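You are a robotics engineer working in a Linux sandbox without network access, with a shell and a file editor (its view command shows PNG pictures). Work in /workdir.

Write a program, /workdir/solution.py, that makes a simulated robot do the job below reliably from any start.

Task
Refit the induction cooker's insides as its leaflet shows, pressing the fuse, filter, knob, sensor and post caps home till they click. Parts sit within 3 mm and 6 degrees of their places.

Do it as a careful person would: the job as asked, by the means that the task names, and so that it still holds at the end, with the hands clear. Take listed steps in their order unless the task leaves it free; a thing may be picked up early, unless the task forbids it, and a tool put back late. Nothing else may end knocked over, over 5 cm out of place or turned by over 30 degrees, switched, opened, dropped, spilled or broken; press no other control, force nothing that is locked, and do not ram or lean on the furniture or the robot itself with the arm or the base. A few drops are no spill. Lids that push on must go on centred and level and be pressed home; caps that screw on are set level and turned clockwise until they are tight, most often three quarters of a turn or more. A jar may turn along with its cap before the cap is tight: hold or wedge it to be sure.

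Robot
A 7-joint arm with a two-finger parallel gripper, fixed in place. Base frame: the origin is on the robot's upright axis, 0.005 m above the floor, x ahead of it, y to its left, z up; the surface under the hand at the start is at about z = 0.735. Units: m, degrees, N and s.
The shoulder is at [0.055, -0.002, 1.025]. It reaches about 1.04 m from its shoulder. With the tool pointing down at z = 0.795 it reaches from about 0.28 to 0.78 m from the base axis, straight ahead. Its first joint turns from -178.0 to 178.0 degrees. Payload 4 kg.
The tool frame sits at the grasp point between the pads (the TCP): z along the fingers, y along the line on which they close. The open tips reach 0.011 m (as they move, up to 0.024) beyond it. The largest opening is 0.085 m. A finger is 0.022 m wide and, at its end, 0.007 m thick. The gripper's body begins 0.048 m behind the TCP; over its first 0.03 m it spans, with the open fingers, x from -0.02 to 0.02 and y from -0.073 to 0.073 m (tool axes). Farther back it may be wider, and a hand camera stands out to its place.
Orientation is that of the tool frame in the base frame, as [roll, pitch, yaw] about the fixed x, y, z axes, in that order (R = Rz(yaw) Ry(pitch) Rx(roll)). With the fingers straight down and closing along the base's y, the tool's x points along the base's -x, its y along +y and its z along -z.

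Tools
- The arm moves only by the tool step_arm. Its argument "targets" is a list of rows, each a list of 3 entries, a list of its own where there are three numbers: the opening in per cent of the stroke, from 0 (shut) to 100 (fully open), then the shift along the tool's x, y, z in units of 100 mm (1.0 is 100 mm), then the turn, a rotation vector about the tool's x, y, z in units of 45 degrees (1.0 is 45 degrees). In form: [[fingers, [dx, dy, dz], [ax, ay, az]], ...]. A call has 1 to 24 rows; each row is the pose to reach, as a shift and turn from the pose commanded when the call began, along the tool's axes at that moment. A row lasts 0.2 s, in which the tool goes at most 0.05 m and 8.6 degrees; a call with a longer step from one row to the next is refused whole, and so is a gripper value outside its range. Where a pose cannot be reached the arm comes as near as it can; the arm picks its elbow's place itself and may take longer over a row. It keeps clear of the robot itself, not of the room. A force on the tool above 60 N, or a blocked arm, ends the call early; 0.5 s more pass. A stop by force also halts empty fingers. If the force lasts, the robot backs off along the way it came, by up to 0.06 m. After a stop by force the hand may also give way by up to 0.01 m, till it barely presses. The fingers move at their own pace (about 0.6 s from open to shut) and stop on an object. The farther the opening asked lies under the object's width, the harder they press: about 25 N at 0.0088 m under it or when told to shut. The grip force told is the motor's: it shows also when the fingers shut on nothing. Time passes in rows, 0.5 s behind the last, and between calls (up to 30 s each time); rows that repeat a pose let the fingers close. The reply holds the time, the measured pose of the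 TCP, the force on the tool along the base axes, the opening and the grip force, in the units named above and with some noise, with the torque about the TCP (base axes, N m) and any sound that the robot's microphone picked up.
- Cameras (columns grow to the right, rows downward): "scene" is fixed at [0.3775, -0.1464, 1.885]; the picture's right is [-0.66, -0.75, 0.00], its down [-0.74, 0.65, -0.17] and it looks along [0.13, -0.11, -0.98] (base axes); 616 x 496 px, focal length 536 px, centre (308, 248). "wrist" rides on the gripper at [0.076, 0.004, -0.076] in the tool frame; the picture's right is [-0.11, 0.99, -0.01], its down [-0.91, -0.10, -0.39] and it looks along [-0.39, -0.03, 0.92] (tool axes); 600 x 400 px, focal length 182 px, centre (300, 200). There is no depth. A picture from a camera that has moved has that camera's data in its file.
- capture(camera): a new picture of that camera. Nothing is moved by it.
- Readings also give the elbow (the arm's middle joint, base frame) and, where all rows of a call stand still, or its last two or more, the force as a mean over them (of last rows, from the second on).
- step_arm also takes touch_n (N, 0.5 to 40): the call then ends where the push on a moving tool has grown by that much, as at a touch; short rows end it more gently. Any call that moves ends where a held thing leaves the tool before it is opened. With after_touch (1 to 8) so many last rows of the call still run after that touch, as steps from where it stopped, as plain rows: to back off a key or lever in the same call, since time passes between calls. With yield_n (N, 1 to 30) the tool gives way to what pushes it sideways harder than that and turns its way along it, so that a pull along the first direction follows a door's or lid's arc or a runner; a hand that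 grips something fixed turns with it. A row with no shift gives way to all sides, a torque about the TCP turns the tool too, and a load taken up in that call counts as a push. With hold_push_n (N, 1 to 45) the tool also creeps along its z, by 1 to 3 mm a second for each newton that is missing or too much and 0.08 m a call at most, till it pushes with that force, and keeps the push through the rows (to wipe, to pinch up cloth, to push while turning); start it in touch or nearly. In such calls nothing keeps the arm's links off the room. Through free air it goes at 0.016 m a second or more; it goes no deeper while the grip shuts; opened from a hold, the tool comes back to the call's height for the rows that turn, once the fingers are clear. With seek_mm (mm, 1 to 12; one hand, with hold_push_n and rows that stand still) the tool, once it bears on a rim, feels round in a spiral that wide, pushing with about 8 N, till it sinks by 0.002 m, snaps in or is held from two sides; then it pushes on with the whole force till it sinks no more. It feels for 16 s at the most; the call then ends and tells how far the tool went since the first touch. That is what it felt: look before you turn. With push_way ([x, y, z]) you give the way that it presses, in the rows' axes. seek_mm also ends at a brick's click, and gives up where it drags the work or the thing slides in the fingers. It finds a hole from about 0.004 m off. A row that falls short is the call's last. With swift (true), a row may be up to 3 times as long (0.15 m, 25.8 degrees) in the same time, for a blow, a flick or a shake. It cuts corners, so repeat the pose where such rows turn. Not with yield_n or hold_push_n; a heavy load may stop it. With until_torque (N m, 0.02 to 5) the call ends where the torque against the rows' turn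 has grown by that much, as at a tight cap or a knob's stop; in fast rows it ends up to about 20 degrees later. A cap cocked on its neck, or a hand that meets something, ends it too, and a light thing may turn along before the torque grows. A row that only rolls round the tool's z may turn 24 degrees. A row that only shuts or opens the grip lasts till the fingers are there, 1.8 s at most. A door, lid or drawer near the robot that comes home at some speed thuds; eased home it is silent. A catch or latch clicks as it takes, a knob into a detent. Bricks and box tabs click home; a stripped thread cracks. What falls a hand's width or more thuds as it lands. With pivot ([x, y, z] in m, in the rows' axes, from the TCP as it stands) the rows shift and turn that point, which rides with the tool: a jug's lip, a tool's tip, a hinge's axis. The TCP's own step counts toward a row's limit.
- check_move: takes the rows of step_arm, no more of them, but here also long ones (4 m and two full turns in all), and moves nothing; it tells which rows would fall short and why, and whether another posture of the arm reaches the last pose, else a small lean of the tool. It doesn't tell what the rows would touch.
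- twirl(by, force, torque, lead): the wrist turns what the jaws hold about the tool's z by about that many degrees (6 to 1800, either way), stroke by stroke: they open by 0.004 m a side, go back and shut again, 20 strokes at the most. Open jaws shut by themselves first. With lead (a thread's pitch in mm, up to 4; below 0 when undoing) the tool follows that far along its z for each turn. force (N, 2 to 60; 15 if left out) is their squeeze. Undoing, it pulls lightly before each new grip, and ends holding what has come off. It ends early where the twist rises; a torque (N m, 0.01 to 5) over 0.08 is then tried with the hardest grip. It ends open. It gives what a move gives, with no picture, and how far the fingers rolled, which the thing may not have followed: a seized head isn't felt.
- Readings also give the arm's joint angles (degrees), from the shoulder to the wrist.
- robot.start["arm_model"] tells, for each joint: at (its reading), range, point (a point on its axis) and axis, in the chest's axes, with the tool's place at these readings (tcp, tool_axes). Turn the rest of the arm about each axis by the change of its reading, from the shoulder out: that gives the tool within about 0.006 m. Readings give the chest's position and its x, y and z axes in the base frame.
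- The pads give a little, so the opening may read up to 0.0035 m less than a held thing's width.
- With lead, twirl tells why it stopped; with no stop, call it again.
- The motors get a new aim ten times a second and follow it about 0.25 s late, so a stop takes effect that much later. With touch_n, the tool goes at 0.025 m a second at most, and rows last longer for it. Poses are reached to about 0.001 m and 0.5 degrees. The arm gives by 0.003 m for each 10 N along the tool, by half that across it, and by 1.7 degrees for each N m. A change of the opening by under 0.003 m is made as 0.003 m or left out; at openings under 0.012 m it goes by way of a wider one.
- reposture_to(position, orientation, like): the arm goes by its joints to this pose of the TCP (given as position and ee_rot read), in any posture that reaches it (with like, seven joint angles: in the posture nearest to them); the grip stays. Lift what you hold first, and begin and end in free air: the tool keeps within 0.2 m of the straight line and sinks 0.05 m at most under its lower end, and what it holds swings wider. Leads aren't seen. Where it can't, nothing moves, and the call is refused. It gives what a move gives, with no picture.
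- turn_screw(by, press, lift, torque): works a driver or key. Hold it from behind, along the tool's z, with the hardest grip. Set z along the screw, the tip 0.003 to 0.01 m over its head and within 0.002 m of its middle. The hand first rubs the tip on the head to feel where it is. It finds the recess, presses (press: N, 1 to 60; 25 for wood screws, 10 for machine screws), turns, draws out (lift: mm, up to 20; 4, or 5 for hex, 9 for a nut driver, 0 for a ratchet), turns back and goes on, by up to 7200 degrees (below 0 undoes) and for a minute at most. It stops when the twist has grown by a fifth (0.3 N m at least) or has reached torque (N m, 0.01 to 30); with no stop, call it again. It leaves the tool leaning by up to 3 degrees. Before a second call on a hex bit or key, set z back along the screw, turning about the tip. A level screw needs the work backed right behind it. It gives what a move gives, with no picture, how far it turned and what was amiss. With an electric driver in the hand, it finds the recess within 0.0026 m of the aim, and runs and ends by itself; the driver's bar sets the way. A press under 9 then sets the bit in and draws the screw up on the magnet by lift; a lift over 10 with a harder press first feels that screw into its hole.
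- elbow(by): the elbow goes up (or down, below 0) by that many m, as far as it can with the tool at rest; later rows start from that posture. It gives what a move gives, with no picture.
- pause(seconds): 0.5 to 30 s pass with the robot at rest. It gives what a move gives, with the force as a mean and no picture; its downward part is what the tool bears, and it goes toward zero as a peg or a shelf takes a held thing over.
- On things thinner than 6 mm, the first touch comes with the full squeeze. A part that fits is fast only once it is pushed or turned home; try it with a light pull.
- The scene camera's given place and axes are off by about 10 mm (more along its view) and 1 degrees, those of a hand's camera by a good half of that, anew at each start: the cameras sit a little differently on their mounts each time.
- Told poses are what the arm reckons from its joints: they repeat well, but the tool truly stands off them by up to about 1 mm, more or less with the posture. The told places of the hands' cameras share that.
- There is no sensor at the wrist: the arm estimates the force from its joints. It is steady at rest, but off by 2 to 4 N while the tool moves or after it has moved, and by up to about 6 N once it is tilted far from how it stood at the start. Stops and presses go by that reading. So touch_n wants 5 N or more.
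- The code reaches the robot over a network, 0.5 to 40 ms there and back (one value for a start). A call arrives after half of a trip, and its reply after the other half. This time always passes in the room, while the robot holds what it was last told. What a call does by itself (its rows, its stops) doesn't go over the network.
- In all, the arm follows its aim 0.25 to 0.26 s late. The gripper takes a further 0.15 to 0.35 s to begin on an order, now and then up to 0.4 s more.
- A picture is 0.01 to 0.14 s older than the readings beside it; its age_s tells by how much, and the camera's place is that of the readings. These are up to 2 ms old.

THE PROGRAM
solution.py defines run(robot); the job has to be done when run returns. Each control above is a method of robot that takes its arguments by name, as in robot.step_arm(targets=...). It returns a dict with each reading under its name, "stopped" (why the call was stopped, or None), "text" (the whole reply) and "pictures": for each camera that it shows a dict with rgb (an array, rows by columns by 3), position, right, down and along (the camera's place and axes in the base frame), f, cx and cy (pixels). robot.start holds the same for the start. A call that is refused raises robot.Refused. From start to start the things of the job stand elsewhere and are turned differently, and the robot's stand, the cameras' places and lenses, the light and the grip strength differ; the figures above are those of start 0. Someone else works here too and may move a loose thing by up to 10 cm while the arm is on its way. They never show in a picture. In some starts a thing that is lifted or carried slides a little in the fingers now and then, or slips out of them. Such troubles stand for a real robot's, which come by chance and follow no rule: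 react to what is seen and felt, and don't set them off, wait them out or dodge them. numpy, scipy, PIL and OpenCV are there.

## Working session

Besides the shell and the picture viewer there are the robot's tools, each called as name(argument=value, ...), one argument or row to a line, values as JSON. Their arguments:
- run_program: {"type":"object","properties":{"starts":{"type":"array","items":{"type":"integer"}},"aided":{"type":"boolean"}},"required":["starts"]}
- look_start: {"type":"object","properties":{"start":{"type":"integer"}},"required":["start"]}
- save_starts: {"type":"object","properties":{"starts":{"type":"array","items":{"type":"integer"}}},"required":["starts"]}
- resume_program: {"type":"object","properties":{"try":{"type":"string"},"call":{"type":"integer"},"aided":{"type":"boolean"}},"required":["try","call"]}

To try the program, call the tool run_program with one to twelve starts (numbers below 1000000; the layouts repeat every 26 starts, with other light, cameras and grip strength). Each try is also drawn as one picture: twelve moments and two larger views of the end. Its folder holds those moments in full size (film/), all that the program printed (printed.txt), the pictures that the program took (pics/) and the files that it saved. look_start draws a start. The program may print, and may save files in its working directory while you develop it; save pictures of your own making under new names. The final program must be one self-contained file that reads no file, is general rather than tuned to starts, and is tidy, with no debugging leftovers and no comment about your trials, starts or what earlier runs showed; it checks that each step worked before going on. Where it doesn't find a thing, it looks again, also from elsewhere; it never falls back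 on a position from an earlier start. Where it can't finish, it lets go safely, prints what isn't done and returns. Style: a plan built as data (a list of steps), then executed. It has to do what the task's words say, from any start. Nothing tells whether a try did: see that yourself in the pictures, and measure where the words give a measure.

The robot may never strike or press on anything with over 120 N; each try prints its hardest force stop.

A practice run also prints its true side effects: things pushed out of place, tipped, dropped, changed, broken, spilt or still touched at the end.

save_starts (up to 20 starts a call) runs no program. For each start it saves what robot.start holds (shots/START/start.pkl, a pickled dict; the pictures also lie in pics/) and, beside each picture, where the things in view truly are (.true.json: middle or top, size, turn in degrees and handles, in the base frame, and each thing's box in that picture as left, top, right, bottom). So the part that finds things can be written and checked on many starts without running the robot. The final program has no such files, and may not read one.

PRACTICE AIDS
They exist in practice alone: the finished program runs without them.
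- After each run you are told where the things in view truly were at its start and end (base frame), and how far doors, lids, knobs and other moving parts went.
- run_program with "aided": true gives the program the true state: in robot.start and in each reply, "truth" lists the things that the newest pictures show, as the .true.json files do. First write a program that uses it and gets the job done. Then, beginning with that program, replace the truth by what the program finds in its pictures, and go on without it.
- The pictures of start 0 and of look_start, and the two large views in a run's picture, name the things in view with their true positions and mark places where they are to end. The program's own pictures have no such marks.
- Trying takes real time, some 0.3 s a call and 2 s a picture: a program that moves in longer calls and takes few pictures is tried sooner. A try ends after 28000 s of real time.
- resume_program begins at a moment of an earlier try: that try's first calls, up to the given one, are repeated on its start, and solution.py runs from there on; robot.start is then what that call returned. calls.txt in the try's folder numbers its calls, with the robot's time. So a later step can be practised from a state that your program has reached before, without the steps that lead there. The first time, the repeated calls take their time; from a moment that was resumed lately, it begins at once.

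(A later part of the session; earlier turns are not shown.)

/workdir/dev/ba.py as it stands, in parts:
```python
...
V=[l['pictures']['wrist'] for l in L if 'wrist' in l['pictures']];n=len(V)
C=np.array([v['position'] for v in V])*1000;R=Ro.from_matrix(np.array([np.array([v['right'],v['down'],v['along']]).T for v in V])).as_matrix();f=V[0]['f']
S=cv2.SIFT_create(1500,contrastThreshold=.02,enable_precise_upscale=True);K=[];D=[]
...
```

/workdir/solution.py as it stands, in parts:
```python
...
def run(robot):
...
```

View /workdir/v/a.png

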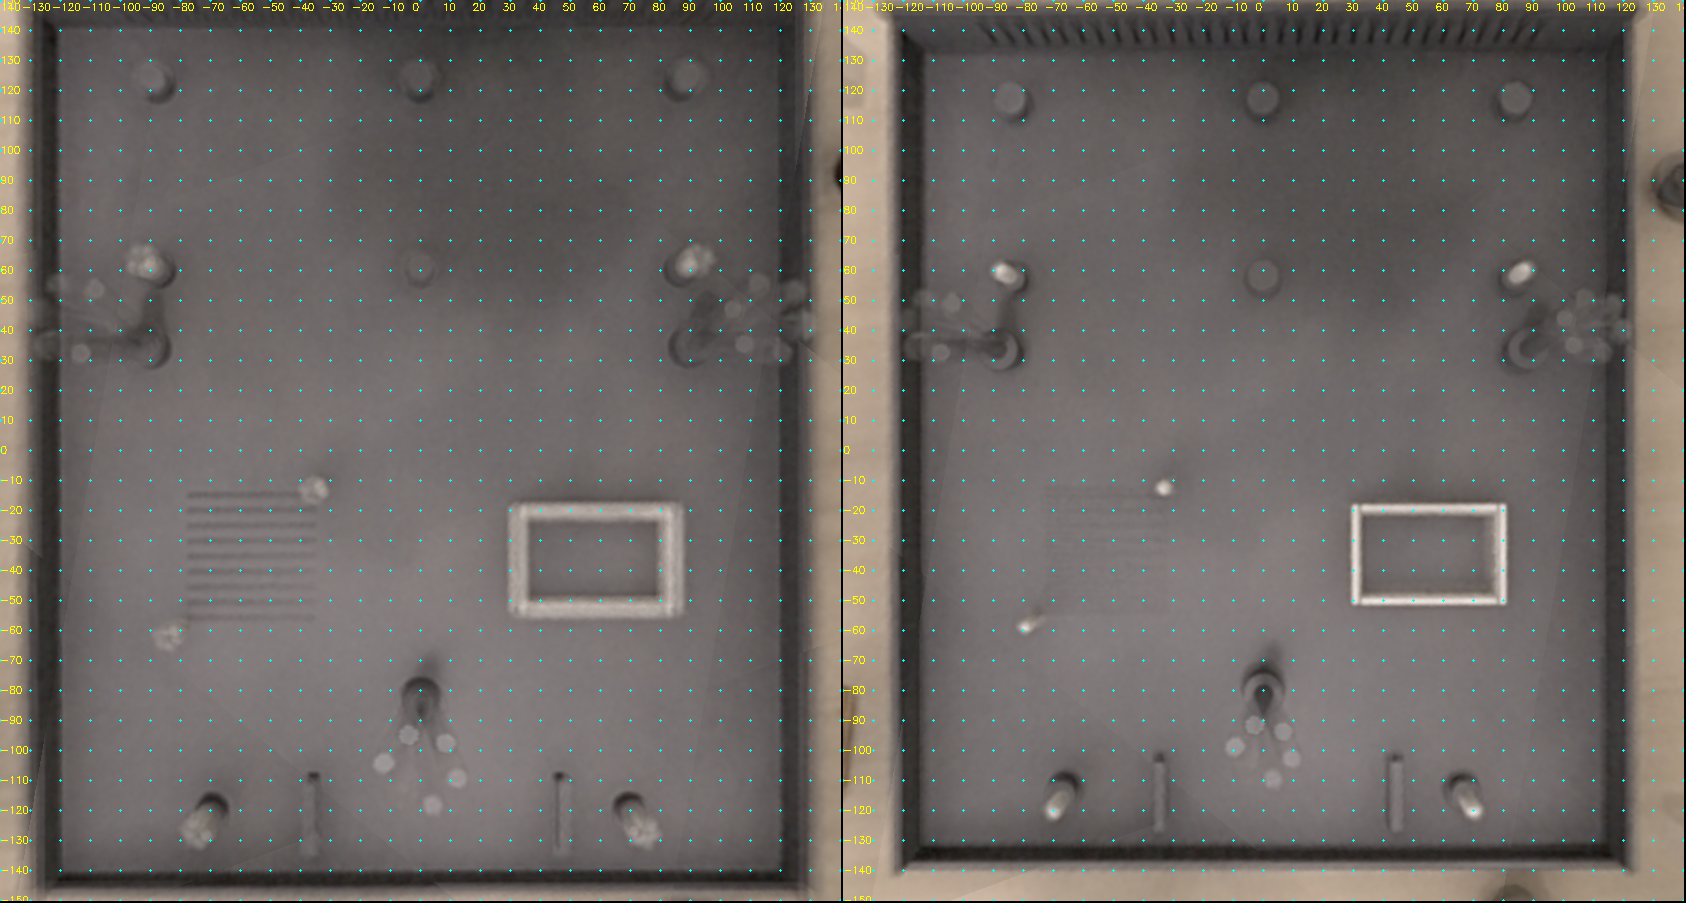

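View /workdir/v/b.png

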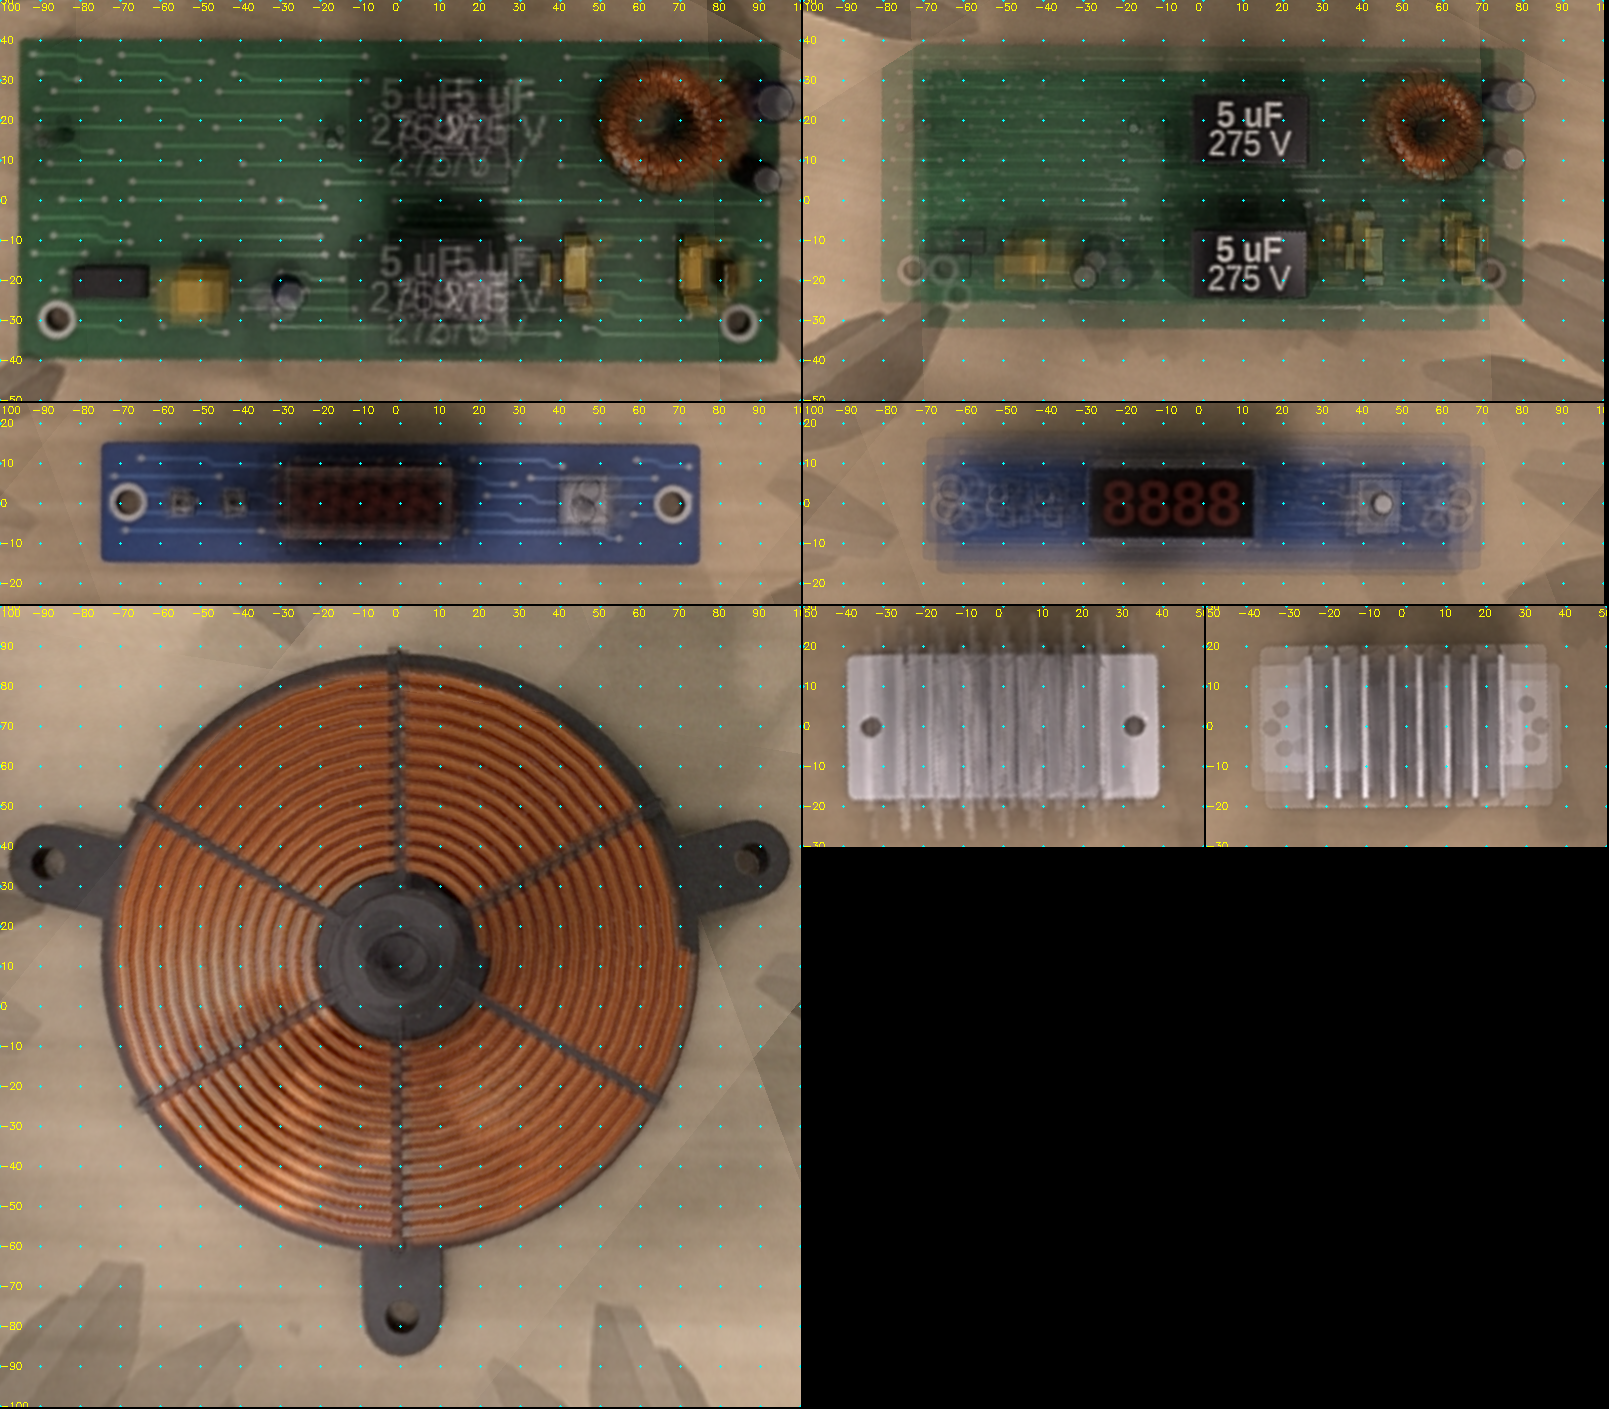

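View /workdir/v/c.png

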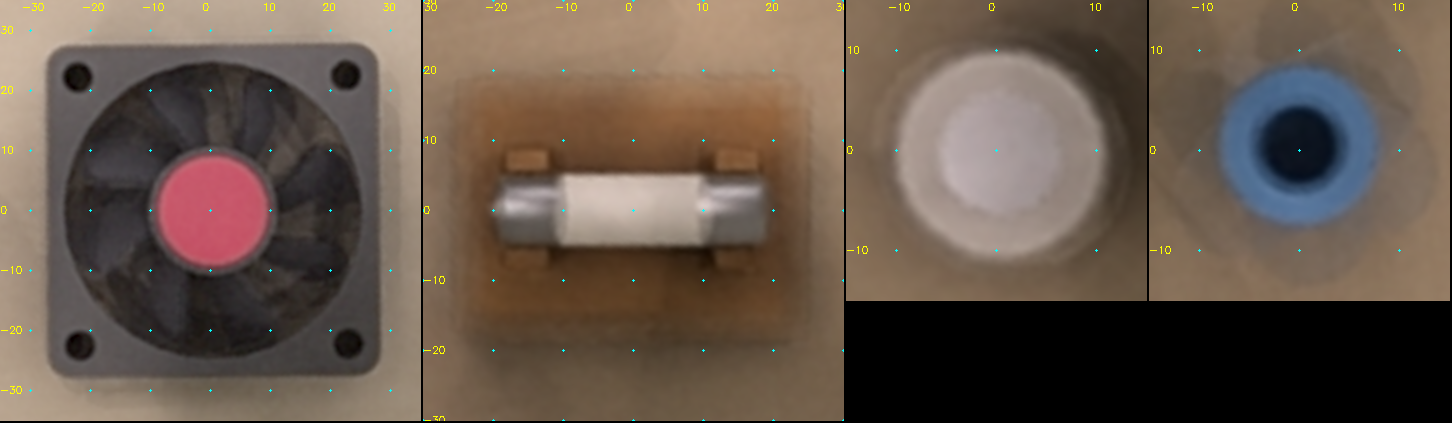

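```bash
cd /workdir; mkdir -p src; cat > src/a_geom.py <<'E'
"""Refit the insides of an induction cooker in the order of its leaflet.

Every part has a solid model that is fitted to the edges in the cameras' pictures: on the table, in the
fingers and in its seat.  The job is the list PLAN, which run() works through step by step.
Lengths are in mm, angles in degrees and forces in N; poses are 4x4 matrices.
"""
import itertools
from collections import namedtuple

import cv2
import numpy as np
from numpy.linalg import inv, norm
from scipy.optimize import least_squares
from scipy.spatial.transform import Rotation


class Trouble(Exception):
    """A step did not go as planned."""


# ---------------------------------------------------------------- poses

def pose(shift=(0, 0, 0), turn=(0, 0, 0)):
    """A pose from a shift and a rotation vector."""
    T = np.eye(4)
    T[:3, :3] = cv2.Rodrigues(np.radians(np.array(turn, float)))[0]
    T[:3, 3] = shift
    return T


def at(x=0, y=0, z=0, yaw=0):
    return pose((x, y, z), (0, 0, yaw))


def turned(x=0, y=0, z=0):
    return pose(turn=(x, y, z))


def turn_of(T):
    return Rotation.from_matrix(T[:3, :3]).as_rotvec(degrees=True)


def apply(T, points):
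    return np.asarray(points) @ T[:3, :3].T + T[:3, 3]


def shifted(T, by):
    return pose(by) @ T


def unit(v):
    return v / np.maximum(norm(v, axis=-1, keepdims=True), 1e-9)


def heading(v):
    return np.degrees(np.arctan2(v[1], v[0]))


def angle(u, v):
    return np.degrees(np.arccos(np.clip(np.dot(u, v), -1, 1)))


def wrap(a, period=360):
    return (a + period / 2) % period - period / 2


def project(P, points):
    """Pixels of points under a 3x4 projection; what lies behind the camera lands far outside."""
    q = apply(P, points)
    return q[..., :2] / np.maximum(q[..., 2:], 1e-3)


# ---------------------------------------------------------------- solid models

Solid = namedtuple("Solid", "bottom top colour")


def prism(outline, z0, z1, colour, top=None):
    """A convex solid over a counter-clockwise outline; with no height, it is a mark on a face."""
    rings = [np.c_[ring, np.full(len(outline), float(z))]
             for ring, z in ((outline, z0), (outline if top is None else top, z1))]
    return Solid(*rings, colour)


def arc(x, y, r, first=0, last=345, n=24):
    a = np.radians(np.linspace(first, last, n))
    return np.c_[x + r * np.cos(a), y + r * np.sin(a)]


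def box(x, y, length, width, z0, z1, colour, corner=0):
    signs = ((1, 1), (-1, 1), (-1, -1), (1, -1))
    outline = [arc(x + sx * (length / 2 - corner), y + sy * (width / 2 - corner), corner,
                   90 * k, 90 * k + 90, 4 if corner else 1) for k, (sx, sy) in enumerate(signs)]
    return prism(np.vstack(outline), z0, z1, colour)


def rod(x, y, r, z0, z1, colour, top_r=None, n=24):
    rings = [arc(x, y, radius * (1 + 3.3 / n ** 2), 0, 360 - 360 / n, n) for radius in (r, top_r or r)]
    return prism(rings[0], z0, z1, colour, rings[1])


def moved(T, *solids):
    return [Solid(apply(T, s.bottom), apply(T, s.top), s.colour) for s in solids]


class Shape:
    """A union of convex solids, with points sampled along its edges."""

    def __init__(self, solids, spacing=1.0):
        self.solids, self.spacing = solids, spacing
        self.planes, edges = [], []
        for bottom, top, _ in solids:
            up = unit(np.cross(bottom, np.roll(bottom, -1, 0)).sum(0))
            is_mark = np.allclose(bottom, top)
            top = top + up * 0.02 * is_mark
            sides = unit(np.cross(np.roll(bottom, -1, 0) - bottom, top - bottom))
            self.planes.append(np.c_[np.vstack([sides, up, -up]),
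                                     np.r_[(sides * bottom).sum(1), up @ top[0], -up @ bottom[0]]])
            for k in range(len(bottom)):
                edges.append((top[k - 1], top[k], up, up if is_mark else sides[k - 1]))
                if not is_mark:
                    edges += [(bottom[k - 1], bottom[k], -up, sides[k - 1]), (bottom[k], top[k], sides[k - 1], sides[k])]
        self.edges = np.array(edges)
        lengths = norm(self.edges[:, 1] - self.edges[:, 0], axis=1)
        along = np.interp(np.arange(spacing / 2, lengths.sum(), spacing), np.r_[0, lengths.cumsum()],
                          np.arange(len(lengths) + 1))
        self.along = along
        first, last, self.face_a, self.face_b = self.edges[np.minimum(along.astype(int), len(edges) - 1)].swapaxes(0, 1)
        self.points = first + (last - first) * (along % 1)[:, None]
        self.tangents = unit(last - first)
        self.creased = abs((self.face_a * self.face_b).sum(1) - 0.9) > 0.09999
        self.rank = np.arange(len(along)) * 0.618034 % 1
        corners = [np.vstack(s[:2]) for s in solids]
        self.centres = np.array([c.mean(0) for c in corners])
        self.radii = np.array([norm(c - c.mean(0), axis=1).max() for c in corners])
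        self.corners = np.vstack(corners)
        self.low, self.high = self.corners.min(0), self.corners.max(0)
        self.middle = (self.low + self.high) / 2

    def cast(self, eye, rays):
        """The first hit of each ray eye + t * ray: its t, the solid's number (-1: none) and the face's normal."""
        depth, solid, normal = np.full(len(rays), np.inf), np.full(len(rays), -1), np.zeros((len(rays), 3))
        to_centre = self.centres - eye
        near = (to_centre @ unit(rays).T) ** 2 > ((to_centre ** 2).sum(1) - self.radii ** 2)[:, None]
        for k in np.flatnonzero(near.any(1)):
            index, planes = np.flatnonzero(near[k]), self.planes[k]
            slope = rays[index] @ planes[:, :3].T + 1e-12
            t = (planes[:, 3] - planes[:, :3] @ eye) / slope
            entries = np.where(slope < 0, t, 0)
            enter = entries.max(1)
            hit = (enter < np.where(slope > 0, t, np.inf).min(1)) & (enter < depth[index])
            index = index[hit]
            depth[index], solid[index], normal[index] = enter[hit], k, planes[entries[hit].argmax(1), :3]
        return depth, solid, normal

    def gap(self, points, limit):
        """How far the nearest of the points stays from the shape (below 0: inside), up to limit."""
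        points = points[((points > self.low - limit) & (points < self.high + limit)).all(1)]
        if not len(points):
            return limit
        return min(limit, *((points @ p[:, :3].T - p[:, 3]).max(1).min() for p in self.planes))
E
cat > dev/pmodels.py <<'E'
def pin(x,y,r,z0,z1,z2,rt,c='metal'): return [rod(x,y,r,z0,z1,c),rod(x,y,r,z1,z2,c,rt)]
def chassis(p):
    fl=p('floor',4);w=p('wall',2.5);h=p('h',16);hx=p('hx',120);hy=p('hy',140);b=p('boss',10)
    s=[box(0,0,2*hx,2*hy,0,fl,'black'),box(0,hy-w/2,2*hx,w,fl,p('hback',26),'black'),box(0,-hy+w/2,2*hx,w,fl,p('hfront',16),'black')]
    s+=[box(k*(hx-w/2),0,w,2*hy-2*w,fl,h,'black') for k in(-1,1)]
    px,py=p('px',85),p('py',58)
    s+=[rod(x,y,p('br',5),fl,b,'black') for x in(-px,0,px) for y in(py,p('by',118))]
    for k in(-1,1):
        s+=pin(k*px,py,p('pr',2.5),b,p('pz1',17),p('pz2',20),p('prt',1.3))
        s+=[rod(k*p('dx',68),p('dy',-116),p('br',5),fl,p('db',10),'black')]+pin(k*p('dx',68),p('dy',-116),p('pr',2.5),p('db',10),p('dz1',17),p('dz2',20),p('prt',1.3))
        s+=pin(p('fx',-55)+k*p('fd',22.5),p('fy',-35)+k*p('fd',22.5),p('fr',1.8),fl,p('fz1',14),p('fz2',16),p('frt',1))
    s+=[box(x,p('dy',-116),p('rw',4),p('rl',24),fl,p('db',10),'black') for x in(p('r1',-35),p('r2',45))]
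    for x,y in((-p('ox',88),p('oy',34)),(p('ox',88),p('oy',34)),(p('ox2',0),p('oy2',-80))):
        s+=[rod(x,y,p('obr',6.5),fl,p('ob',12),'black')]+pin(x,y,p('or',3.5),p('ob',12),p('oz1',56),p('oz2',60),p('ort',2.3))
    x,y,a,c,t,z=p('sx',55),p('sy',-35),p('sa',25.5),p('sc',16.5),p('st',2.5),p('sz',14)
    for k in(-1,1): s+=[box(x+k*(a-t/2),y,t,2*c-2*t,fl,z,'white'),box(x,y+k*(c-t/2),2*a,t,fl,z,'white')]
    return s
def power(p):
    t=p('t',2);s=[box(0,0,p('L',190),p('W',80),0,t,'green')]
    s+=[box(p('cx',12),y,p('cl',28),p('cw',18),t,p('ch',27.5),'black') for y in(p('cy1',18),p('cy2',-16))]
    for k in(-1,1):
        s+=[rod(k*p('hx',85),p('hy',-30),p('ring',4.8),t,t,'white'),rod(k*p('hx',85),p('hy',-30),p('hole',3),t+.02,t+.02,'hole')]
        s+=[rod(p('sx',-50)+k*33,p('sy',16),p('sr',1.8),t,p('sz',12),'metal')]
        fx,fy=p('fx',58),p('fy',-18)
        s+=[box(fx+k*p('fd',14),fy,p('fl',6),2*p('fi',5.2),t,p('fz',8),'brass'),box(fx+k*p('ed',21),fy,p('el',2.5),p('ew',7),t,p('ez',12),'brass')]
        s+=[box(fx+k*p('fd',14),fy+j*(p('fi',5.2)+p('fw',2.5)/2),p('fl',6),p('fw',2.5),t,p('fh',13),'brass') for j in(-1,1)]
    s+=[rod(p('tx',62),p('ty',18),p('tr',14.5),t,p('tz',14),'copper'),box(p('yx',-48),p('yy',-22),p('yl',12),p('yw',10),t,p('yz',12),'yellow'),box(p('ix',-72),p('iy',-20),p('il',18),p('iw',8),t,p('iz',5),'black')]
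    s+=[rod(p('ax',-28),p('ay',-22),p('ar',3.5),t,p('az',12),'metal'),rod(p('bx',86),p('by',24),p('br',4.5),t,p('bz',16),'metal'),rod(p('dx',86),p('dy',6),p('dr',3.5),t,p('dz',12),'metal')]
    return s
def display(p):
    t=p('t',2);s=[box(0,0,p('L',150),p('W',30),0,t,'blue'),box(p('bx',-8),p('by',0),p('bl',42),p('bw',18),t,p('bz',16),'metal'),box(p('bx',-8),p('by',0),p('ml',41),p('mw',17),p('bz',16),p('bz',16),'black')]
    for k in(-1,1): s+=[rod(k*p('hx',68),0,p('ring',4.8),t,t,'white'),rod(k*p('hx',68),0,p('hole',3),t+.02,t+.02,'hole'),box(p('kx',-47)+k*p('kd',6),0,p('kw',6),p('kw',6),t,p('kz',5),'metal')]
    s+=[box(p('ex',45),0,p('ew',12),p('ew',12),t,p('ez',8),'metal'),rod(p('ex',45),0,p('er',3),p('ez',8),p('eh',19),'metal')]
    return s
def coil(p):
    t=p('t',4);s=[rod(0,0,p('R',75),0,p('t2',4),'black',n=48),rod(0,0,p('hr',15),t,p('hz',18),'black'),rod(0,0,p('bore',6),p('hz',18),p('hz',18),'hole')]
    for x,y in((p('ox',88),p('oy',24)),(-p('ox',88),p('oy',24)),(0,p('oy2',-90))):
        r=np.hypot(x,y);e=p('er',10)
        s+=moved(at(yaw=heading((x,y))),prism(np.vstack([arc(r,0,e,-90,90,9),[[72,e],[72,-e]]]),0,t,'black'),rod(r,0,p('hole',4.2),t,t,'hole'))
    z=p('wz',7);s+=[rod(0,0,p('wr',72),t,z,'copper',n=48),rod(0,0,p('ir',21),z,z,'black')]
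    for a in range(30,360,60): s+=moved(at(yaw=a),box(45,0,58,p('rw',2.4),z,p('rz',8),'black'))
    return s
def sink(p):
    t=p('t',3);s=[box(0,0,p('L',78),p('W',36),0,t,'metal',2)]+[rod(k*p('hx',33),0,p('hole',2.5),t,t,'hole') for k in(-1,1)]
    return s+[box((k-3.5)*p('pitch',6.86),0,p('ft',1.6),p('fw',36),t,p('h',25),'metal') for k in range(8)]
def fan(p):
    h=p('h',18);return [box(0,0,p('L',56),p('L',56),0,h,'black',p('c',4)),rod(0,0,p('R',24.5),h,h,'hole'),rod(0,0,p('r',9),h+.02,h+.02,'red')]+[rod(a*p('hx',22.5),b*p('hx',22.5),p('hole',2.5),h,h,'hole') for a in(-1,1) for b in(-1,1)]
def sleeve(p): h=p('h',28);return [rod(0,0,p('r',8),0,h,'blue'),rod(0,0,p('hole',4.2),h,h,'hole')]
def knob(p): return [rod(0,0,p('r',13),0,p('h',15),'red')]
def cap(p): return [rod(0,0,p('r',8.5),0,p('h',15),'green')]
def filter(p): return [box(0,0,p('L',44),p('W',26),0,p('h',24),'yellow')]
def sensor(p): h=p('h',18);return [rod(0,0,p('sr',5),0,p('sh',6),'black'),rod(0,0,p('r',11),p('sh',6),p('h1',16.5),'white'),rod(0,0,p('r',11),p('h1',16.5),h,'white',p('rt',10)),rod(0,0,p('mr',6),h,h,'metal')]
def fuse(p):
    r=p('r',5);a=p('a',10);L=p('L',19);s=moved(at(z=p('z',13))@turned(y=90),rod(0,0,r,-a,a,'white'),rod(0,0,r,a,L,'metal'),rod(0,0,r,-L,-a,'metal'))
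    t=p('t',3);s+=[box(0,0,p('bl',48),p('bw',36),0,t,'wood')]
    for k in(-1,1): s+=[box(k*p('fd',15),j*p('fy',7),p('fl',6),p('fw',3),t,p('fh',12),'wood') for j in(-1,1)]
    return s
E
cat > src/c_view.py <<'E'


# ---------------------------------------------------------------- pictures and edge fitting

def tone(rgb):
    """Log brightness, red over green and blue over yellow; shade changes only the first."""
    r, g, b = np.moveaxis(np.log(np.maximum(rgb, 0) + np.float32(12)), -1, 0)
    return np.stack([(r + g + b) / 3, r - g, b - (r + g) / 2], -1)


def sample(image, pixels, how=cv2.INTER_LINEAR):
    return cv2.remap(image, pixels.astype(np.float32), None, how)


class Body:
    """A shape at a pose."""

    def __init__(self, shape, where, scale=1.0):
        self.shape, self.pose, self.scale = shape, where, scale

    @property
    def frame(self):
        return self.pose * [self.scale, self.scale, self.scale, 1]

    @property
    def middle(self):
        return apply(self.frame, self.shape.middle)

    def posed(self, where):
        return Body(self.shape, where, self.scale)

    def cast(self, eye, rays):
        back = inv(self.frame)
        depth, solid, normal = self.shape.cast(apply(back, eye), rays @ back[:3, :3].T)
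        return depth, solid, normal @ self.pose[:3, :3].T

    def gap(self, points, limit):
        return self.shape.gap(apply(inv(self.frame), points), limit / self.scale) * self.scale


class View:
    """A picture.  Its lens (shift, turn, focal length and centre) corrects the camera's told data."""

    def __init__(self, picture, lens, hand=None):
        self.rgb, self.lens, self.hand = picture["rgb"].astype(np.float32), lens, hand
        self.told = pose(np.array(picture["position"]) * 1000)
        self.told[:3, :3] = Rotation.from_matrix(np.array([picture[k] for k in ("right", "down", "along")]).T).as_matrix()
        self.optics = np.array([picture["f"], picture["cx"] - 0.5, picture["cy"] - 0.5])

    def camera(self, lens=None):
        lens = self.lens if lens is None else lens
        f, cx, cy = self.optics + lens[6:]
        return np.array([[f, 0, cx, 0], [0, f, cy, 0], [0, 0, 1, 0]]) @ inv(self.told @ pose(lens[:3], lens[3:6]))

    @property
    def eye(self):
        return apply(self.told, self.lens[:3])

    def rays(self, pixels, lens=None):
        return np.c_[pixels, np.ones(len(pixels))] @ inv(self.camera(lens)[:, :3]).T

    def shows(self, pixels, margin=4):
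        return ((pixels > margin) & (pixels < np.array(self.rgb.shape[1::-1]) - 1 - margin)).all(-1)

    def trace(self, pixels, bodies):
        """What the pixels would show of the bodies: depth, body's number, colour's number and normal."""
        rays, n = self.rays(pixels), len(pixels)
        depth, owner, colour, normal = np.full(n, 1e5), np.full(n, -1), np.zeros(n, int), np.zeros((n, 3))
        for k, body in enumerate(bodies):
            t, solid, face = body.cast(self.eye, rays)
            first = t < depth
            colours = np.array([list(COLOURS).index(s.colour) for s in body.shape.solids])
            depth[first], owner[first], colour[first], normal[first] = t[first], k, colours[solid[first]], face[first]
        return depth, owner, colour, normal


class Outline:
    """The points on a body's edges that a view should show, with the change of colour expected across them."""

    def __init__(self, body, view, others=(), pitch=1.5):
        shape, P = body.shape, view.camera() @ body.frame
        sight = apply(inv(body.frame), view.eye) - shape.points
        a, b = (sight * shape.face_a).sum(1) > 0, (sight * shape.face_b).sum(1) > 0
        index = np.flatnonzero((a != b) | (a & shape.creased))
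        pixels = project(P, shape.points[index])
        step = project(P, shape.points[index] + shape.tangents[index] * shape.spacing) - pixels
        keep = view.shows(pixels) & (shape.rank[index] * pitch < norm(step, axis=1))
        points, pixels, across = shape.points[index[keep]], pixels[keep], unit(step[keep])[:, ::-1] * [1, -1]
        bodies = [body, *others] + ([view.hand] if view.hand not in (None, body) else [])
        traced = view.trace(np.vstack([pixels + 0.2 * across, pixels - 0.2 * across]), bodies)
        depth, owner, colour, normal = (v.reshape(2, len(points), *v.shape[1:]) for v in traced)
        distance = apply(P, points)[:, 2]
        slack = 2.5 * distance / view.optics[0]
        differs = ((colour[0] != colour[1]) | ((normal[0] * normal[1]).sum(1) < 0.8)
                   | (abs(depth[0] - depth[1]) > 4 * slack))
        keep = differs & ((owner == 0) & (abs(depth - distance) < slack)).any(0) & (depth > distance - slack).all(0)
        self.view, self.points, self.across, self.index = view, points[keep], across[keep], index
        self.colours = colour[:, keep]

    def match(self, P, window):
        """For each point, the likeliest edge within the window (pixels) and how much it is to be trusted."""
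        pixels = project(P, self.points)
        if not len(pixels):
            return pixels, np.zeros(0)
        steps = np.arange(-np.ceil(2 * window) - 3, np.ceil(2 * window) + 4) / 2
        line = pixels[:, None] + steps[:, None] * self.across[:, None]
        along = self.across[:, None, ::-1] * [0.5, -0.5]
        profile = sum(sample(self.view.rgb, line + k * along, cv2.INTER_CUBIC) for k in (-1, 1)) / 2
        slope = norm(profile[:, 2:] - profile[:, :-2], axis=2)
        before, here, after = slope[:, :-2], slope[:, 1:-1], slope[:, 2:]
        tones = tone(profile)
        change = (tones[:, 4:] - tones[:, :-4]) * TONE_WEIGHT
        expected = CONTRAST[self.colours[0], self.colours[1]]
        agrees = np.where(expected.any(1)[:, None], np.clip(2 * (unit(change) * unit(expected)[:, None]).sum(2) - 0.4, 0, 1), 1)
        strength = here ** 2 / (here ** 2 + (6 + 0.1 * profile[:, 2:-2].mean(2)) ** 2)
        trust = ((here >= before) & (here > after)) * strength * agrees
        best = np.arange(len(pixels)), (trust * np.sqrt(here) * np.exp(-(steps[2:-2] / window) ** 2)).argmax(1)
        bend = np.minimum(before[best] - 2 * here[best] + after[best], -1e-6)
        offset = steps[2:-2][best[1]] + np.clip((before[best] - after[best]) / bend / 4, -0.25, 0.25)
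        return pixels + offset[:, None] * self.across, trust[best] ** 2


def fit_edges(outlines, cameras, x, spread, windows):
    """Adjust x, expected within spread of 0, till the outlines lie on edges under the projections cameras(x).

    Returns x, its covariance and, for each outline, how well each of its points is borne out.
    """
    x, spread = np.array(x, float), np.array(spread, float)
    for window in windows:
        start = np.array(cameras(x))
        slopes = np.stack([(np.array(cameras(x + 1e-3 * e)) - start) / 1e-3 for e in np.eye(len(x))], -1)
        rows, misses, trusts = [], [], []
        for outline, P, slope in zip(outlines, start, slopes):
            found, trust = outline.match(P, window)
            points, pixels = np.c_[outline.points, np.ones(len(found))], project(P, outline.points)
            line = np.c_[outline.across, -(outline.across * pixels).sum(1)] / (points @ P[2])[:, None]
            rows.append((line[:, :, None] * points[:, None]).reshape(-1, 12) @ slope.reshape(12, -1))
            misses.append(((found - pixels) * outline.across).sum(1))
            trusts.append(trust)
        J, miss, trust, step = np.vstack(rows), np.hstack(misses), np.hstack(trusts), 0 * x
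        for _ in range(5):
            weight = trust / (1 + ((miss - J @ step) / (0.6 * window)) ** 2) ** 2 / EDGE_NOISE ** 2
            covariance = inv((J.T * weight) @ J + np.diag(spread ** -2))
            step = covariance @ (J.T @ (weight * miss) - x / spread ** 2)
        x += step
    return x, covariance, [np.sqrt(t) * np.exp(-((m - r @ step) / 0.7) ** 2) for r, m, t in zip(rows, misses, trusts)]
E
cat > dev/refine.py <<'E'
import pickle,sys
exec(open('src/a_geom.py').read());exec(open('src/c_view.py').read());exec(open('dev/pmodels.py').read())
np.set_printoptions(precision=2,suppress=True,linewidth=200)
COLOURS=dict(table=(170,140,110),black=(50,50,52),metal=None,white=(200,195,185),green=(45,120,60),hole=None,brass=(170,130,40),copper=(160,70,25),yellow=(200,160,30),blue=(55,90,160),red=(200,45,45),wood=(140,85,40))
TONE_WEIGHT=np.array([.5,1,1]);EDGE_NOISE=.5
CONTRAST=np.array([[(tone(np.array(a))-tone(np.array(b)))*TONE_WEIGHT if a and b else np.zeros(3) for b in COLOURS.values()] for a in COLOURS.values()])
def draw(view,body,outl,N=450,half=None,c=None,sup=None):
    P=view.camera();c=body.middle if c is None else c;half=half or norm(body.shape.high-body.shape.low)*.56
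    z=c-view.eye;D=norm(z);z/=D;x=unit(np.cross(z,[0,.01,1.]));y=np.cross(z,x);f=N/2*D/half
    H=P[:,:3]@np.array([x,y,z]).T@inv(np.array([[f,0,N/2],[0,f,N/2],[0,0,1]]))
    im=cv2.warpPerspective((255*(view.rgb[:,:,::-1]/255)**.7).astype(np.uint8),H,(N,N),flags=cv2.INTER_CUBIC|cv2.WARP_INVERSE_MAP)
    for k,u in enumerate(project(inv(H)@P@body.frame,outl.points)):
        if 0<=u.min() and u.max()<N-1: im[int(u[1]+.5),int(u[0]+.5)]=(0,255,0) if sup is None or sup[k]>.4 else (255,0,255)
    return im
if __name__=='__main__':
  d='runs/005_start18'
  st,L=pickle.load(open(d+'/log.pkl','rb'));(C,R),g=pickle.load(open(d+'/ba.pkl','rb'));S=1.052;Z=734;ims=[]
  for name in sys.argv[2:]:
    o=[t for t in st['truth'] if name in t['name']][0];V=[]
    for i,l in enumerate(L):
        if l['tag']==o['name'] or name=='chassis' and l['tag'] in('heat sensor','heat sink'):
            v=View(l['pictures']['wrist'],np.r_[np.zeros(6),g[6:9]]);v.told[:3,:3]=R[i];v.told[:3,3]=C[i];V.append(v)
    T=at(o['centre'][0]*1000,o['centre'][1]*1000,Z,o['yaw'])@at(y=12*S*(name=='coil'))
    par={};fn=globals()[name];mk=lambda q:Shape(fn(q.setdefault));sh=mk(par);par0=dict(par);keys=list(par)
    for it,win in enumerate([3,2,2,3,3,2.5,2,2,1.5,1.5,1,1,1]):
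        sh=mk(par);b=Body(sh,T,S);O=[Outline(b,v,pitch=1) for v in V]
        x,_,sup=fit_edges(O,lambda x:[v.camera()@b.posed(T@pose(x[:3],x[3:])).frame for v in V],np.zeros(6),[5,5,.05 if name in('cap','knob','sleeve','sensor') else 1,.05,.05,5],[win]);T=T@pose(x[:3],x[3:]);b.pose=T
        if it<3: continue
        if name in('chassis','power','coil','display'):
          for v,ol in zip(V,O): v.lens[:6]=fit_edges([ol],lambda x:[v.camera(np.r_[x,v.lens[6:]])@b.frame],v.lens[:6],[.1]*3+[.02]*3,[win])[0]
        from scipy.spatial import cKDTree
        tr=cKDTree(sh.points);dP=[];e=sh.along.astype(int);fr=(sh.along%1)[:,None]
        for k in keys:
            E=(mk({**par,k:par[k]+1e-3}).edges-sh.edges)[e]/1e-3;dP.append(E[:,0]*(1-fr)+E[:,1]*fr)
        dP=np.array(dP);J=[];r=[];w=[]
        for v,ol in zip(V,O):
            P=v.camera()@b.frame;f,t=ol.match(P,win);u=project(P,ol.points);i=tr.query(ol.points)[1]
            J.append((((project(P,ol.points+dP[:,i]*1e-3)-u)/1e-3)*ol.across).sum(2).T);r.append(((f-u)*ol.across).sum(1));w.append(t)
        J=np.vstack(J);r=np.hstack(r);t=np.hstack(w);dx=np.zeros(len(keys))
        for _ in range(5):
            w=t/(1+((r-J@dx)/(.6*win))**2)**2/.25;cov=inv((J.T*w)@J+np.eye(len(keys))/1);dx=cov@(J.T@(w*r))
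        for k,a in zip(keys,dx): par[k]+=a
    print(name,T[:3,3],turn_of(T),'sup %.2f'%np.hstack(sup).mean(),' '.join('%s=%.2f%s'%(k,par[k],'?' if s>.15 else '') for k,s in zip(keys,np.sqrt(np.diag(cov)))))
    N=int(sys.argv[1])
    for i in np.linspace(0,len(V)-1,4 if N==900 else 3).round().astype(int) if name!='chassis' else (0,3,6,8): ims.append(draw(V[i],b,O[i],N,sup=sup[i],half=150 if name=='chassis' else None))
  c=1800//N
  while len(ims)%c: ims.append(ims[0]*0)
  cv2.imwrite('v/a.png',np.vstack([np.hstack(ims[i:i+c]) for i in range(0,len(ims),c)]))
E
export OMP_NUM_THREADS=1; time python3 dev/refine.py 900 chassis
```

```text
chassis [ 555.63 -165.84  737.74] [   0.03   -0.04 -102.92] sup 0.67 floor=4.20 wall=2.69 h=19.60 hx=119.96 hy=139.94 boss=9.98 hback=25.58 hfront=12.59 px=85.17 py=58.13 by=118.14 br=5.38 pr=2.54 pz1=16.92 pz2=19.02 prt=1.42 dx=68.09 dy=-117.03 db=9.65 dz1=17.35 dz2=19.08 fx=-55.13 fd=22.49 fy=-34.93 fr=2.06 fz1=16.49 fz2=17.91 frt=1.17 r1=-35.08 r2=45.04 rw=3.59 rl=23.57 ox=88.19 oy=33.14 ox2=0.11 oy2=-81.08 obr=6.88 ob=13.98 or=3.44 oz1=52.83 oz2=55.79 ort=2.24 sx=55.13 sy=-35.00 sa=25.54 sc=16.52 st=2.07 sz=12.99
real	0m19.520s
user	0m18.915s
sys	0m0.520s
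```

View /workdir/v/a.png

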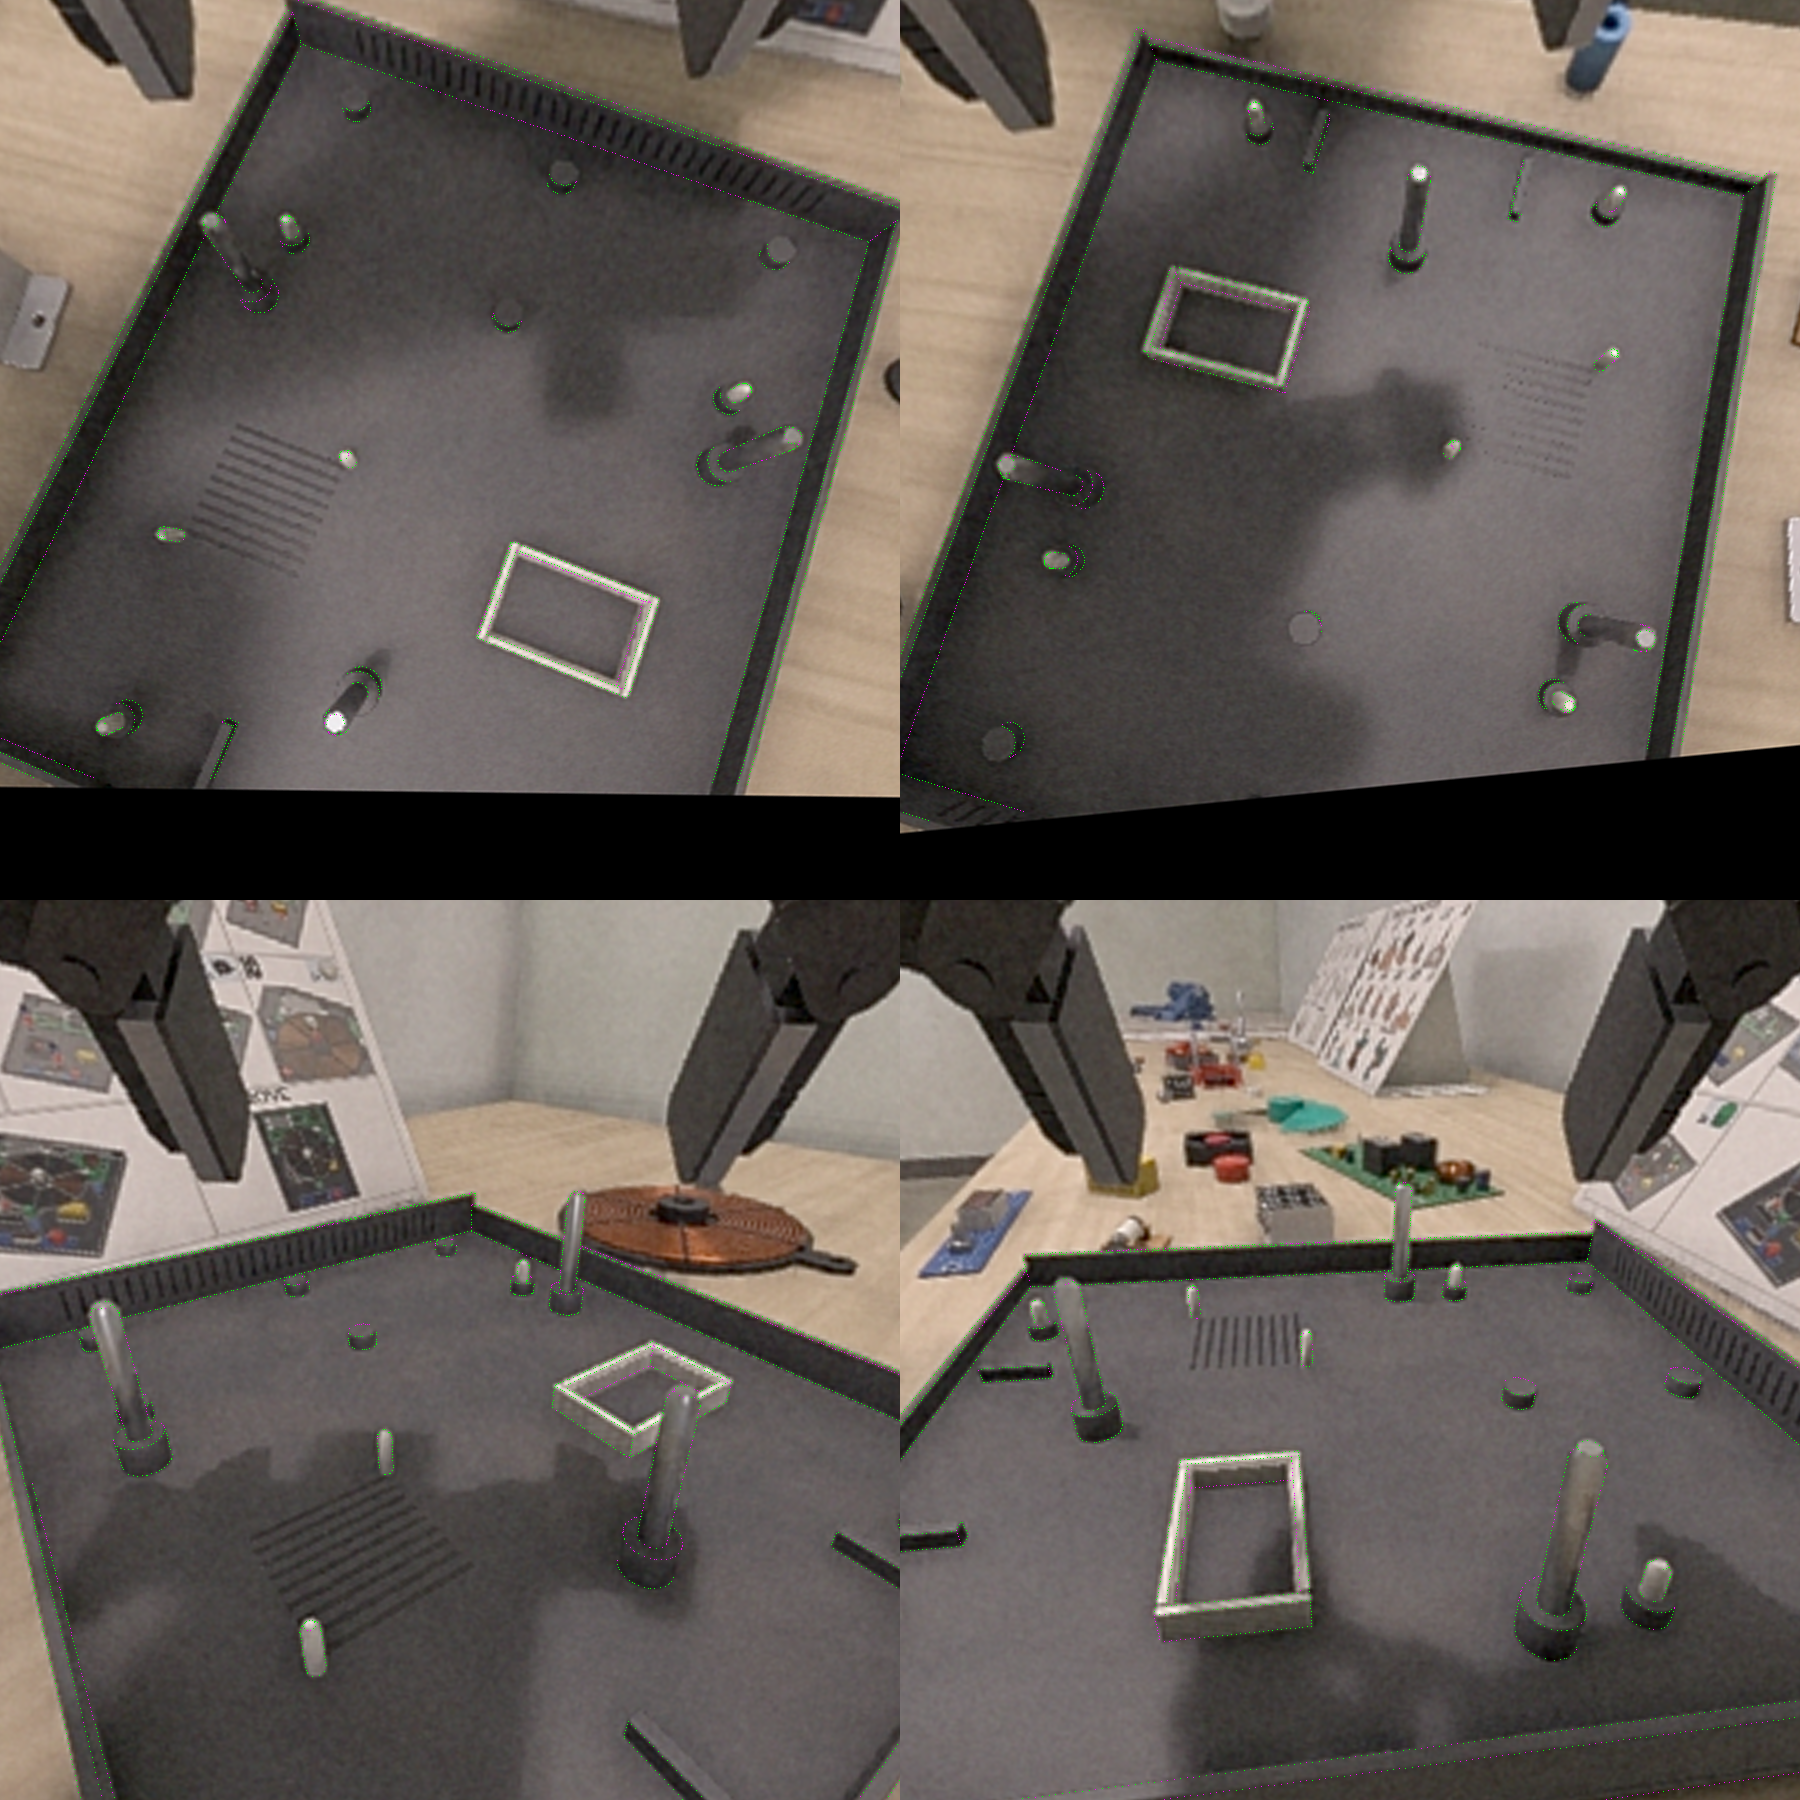

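```bash
cd /workdir; export OMP_NUM_THREADS=1; python3 dev/refine.py 600 power display coil; cp v/a.png v/b.png; python3 dev/refine.py 300 sink fan sleeve knob cap filter sensor fuse
```

```text
power [711.   164.53 734.  ] [ -0.02   0.02 -82.3 ] sup 0.59 t=2.20 L=189.80 W=79.86 cy1=17.93 cy2=-15.66 cx=12.19 cl=29.34 cw=17.45 ch=27.16 hx=84.94 hy=-29.93 ring=4.73 hole=2.92 sx=-49.61 sy=15.78 sr=1.76 sz=12.90 fx=57.86 fy=-17.20 fd=13.93 fl=5.78 fi=6.86 fz=6.29 ed=21.08 el=2.62 ew=5.38 ez=10.44 fw=0.07 fh=11.21 tx=62.23 ty=18.89 tr=13.53 tz=16.39 yx=-47.90 yy=-21.03 yl=11.77 yw=9.79 yz=12.60 ix=-70.99 iy=-20.19 il=17.66 iw=7.52 iz=5.32 ax=-27.80 ay=-21.86 ar=2.98 az=13.57 bx=85.68 by=25.65 br=4.58 bz=16.61 dx=85.41 dy=7.44 dr=3.26 dz=13.86
display [406.04 115.96 734.75] [  0.18  -0.02 -96.25] sup 0.75 t=1.95 L=149.27 W=29.91 bx=-8.05 by=0.03 bl=41.44 bw=17.40 bz=15.76 ml=41.27 mw=17.27 hx=67.74 ring=4.71 hole=3.07 kx=-47.35 kd=6.47 kw=5.45 kz=4.93 ex=44.77 ew=11.49 ez=7.91 er=2.78 eh=17.62
coil [ 583.91 -431.32  734.43] [ -0.04   0.03 -94.66] sup 0.56 t=4.36 R=74.67 t2=4.32 hr=15.83 hz=17.00 bore=6.17 ox=87.71 oy=22.91 oy2=-90.64 er=9.93 hole=4.10 wz=7.76 wr=69.36 ir=23.32 rw=2.84 rz=8.17
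sink [590.93  36.16 734.1 ] [  0.14  -0.2  -93.66] sup 0.68 t=3.88 L=77.40 W=35.78 hx=32.80 hole=2.47 pitch=6.87 ft=1.46 fw=35.64 h=24.75
fan [582.05 254.47 734.13] [ 0.04  0.18 80.43] sup 0.74 h=17.69 L=55.53 c=3.84 R=24.77 r=9.03 hx=22.39 hole=2.48
sleeve [ 381.91 -441.59  734.08] [ -0.19   0.12 169.74] sup 0.61 h=27.49 r=7.84 hole=3.90
knob [580.14 179.79 734.01] [ -0.3   -0.01 -35.74] sup 0.68 r=12.65 h=14.34
cap [ 405.07 -598.45  733.98] [   0.07    0.02 -162.23] sup 0.70 r=8.12 h=14.47
filter [495.8  174.43 734.07] [ -0.1   -0.47 -38.28] sup 0.50 L=43.11 W=25.60 h=23.22
sensor [ 363.96 -216.63  734.22] [ -0.04  -0.07 -53.18] sup 0.65 h=18.06 sr=5.33 sh=8.29 r=11.05 h1=13.72? rt=10.16 mr=6.04
fuse [491.83  35.82 734.45] [-0.49 -0.34 71.13] sup 0.64 r=4.88 a=10.00 L=18.67 z=12.27 t=3.39 bl=50.13 bw=35.80 fd=14.94 fy=6.94 fl=5.72 fw=2.61 fh=12.70
```

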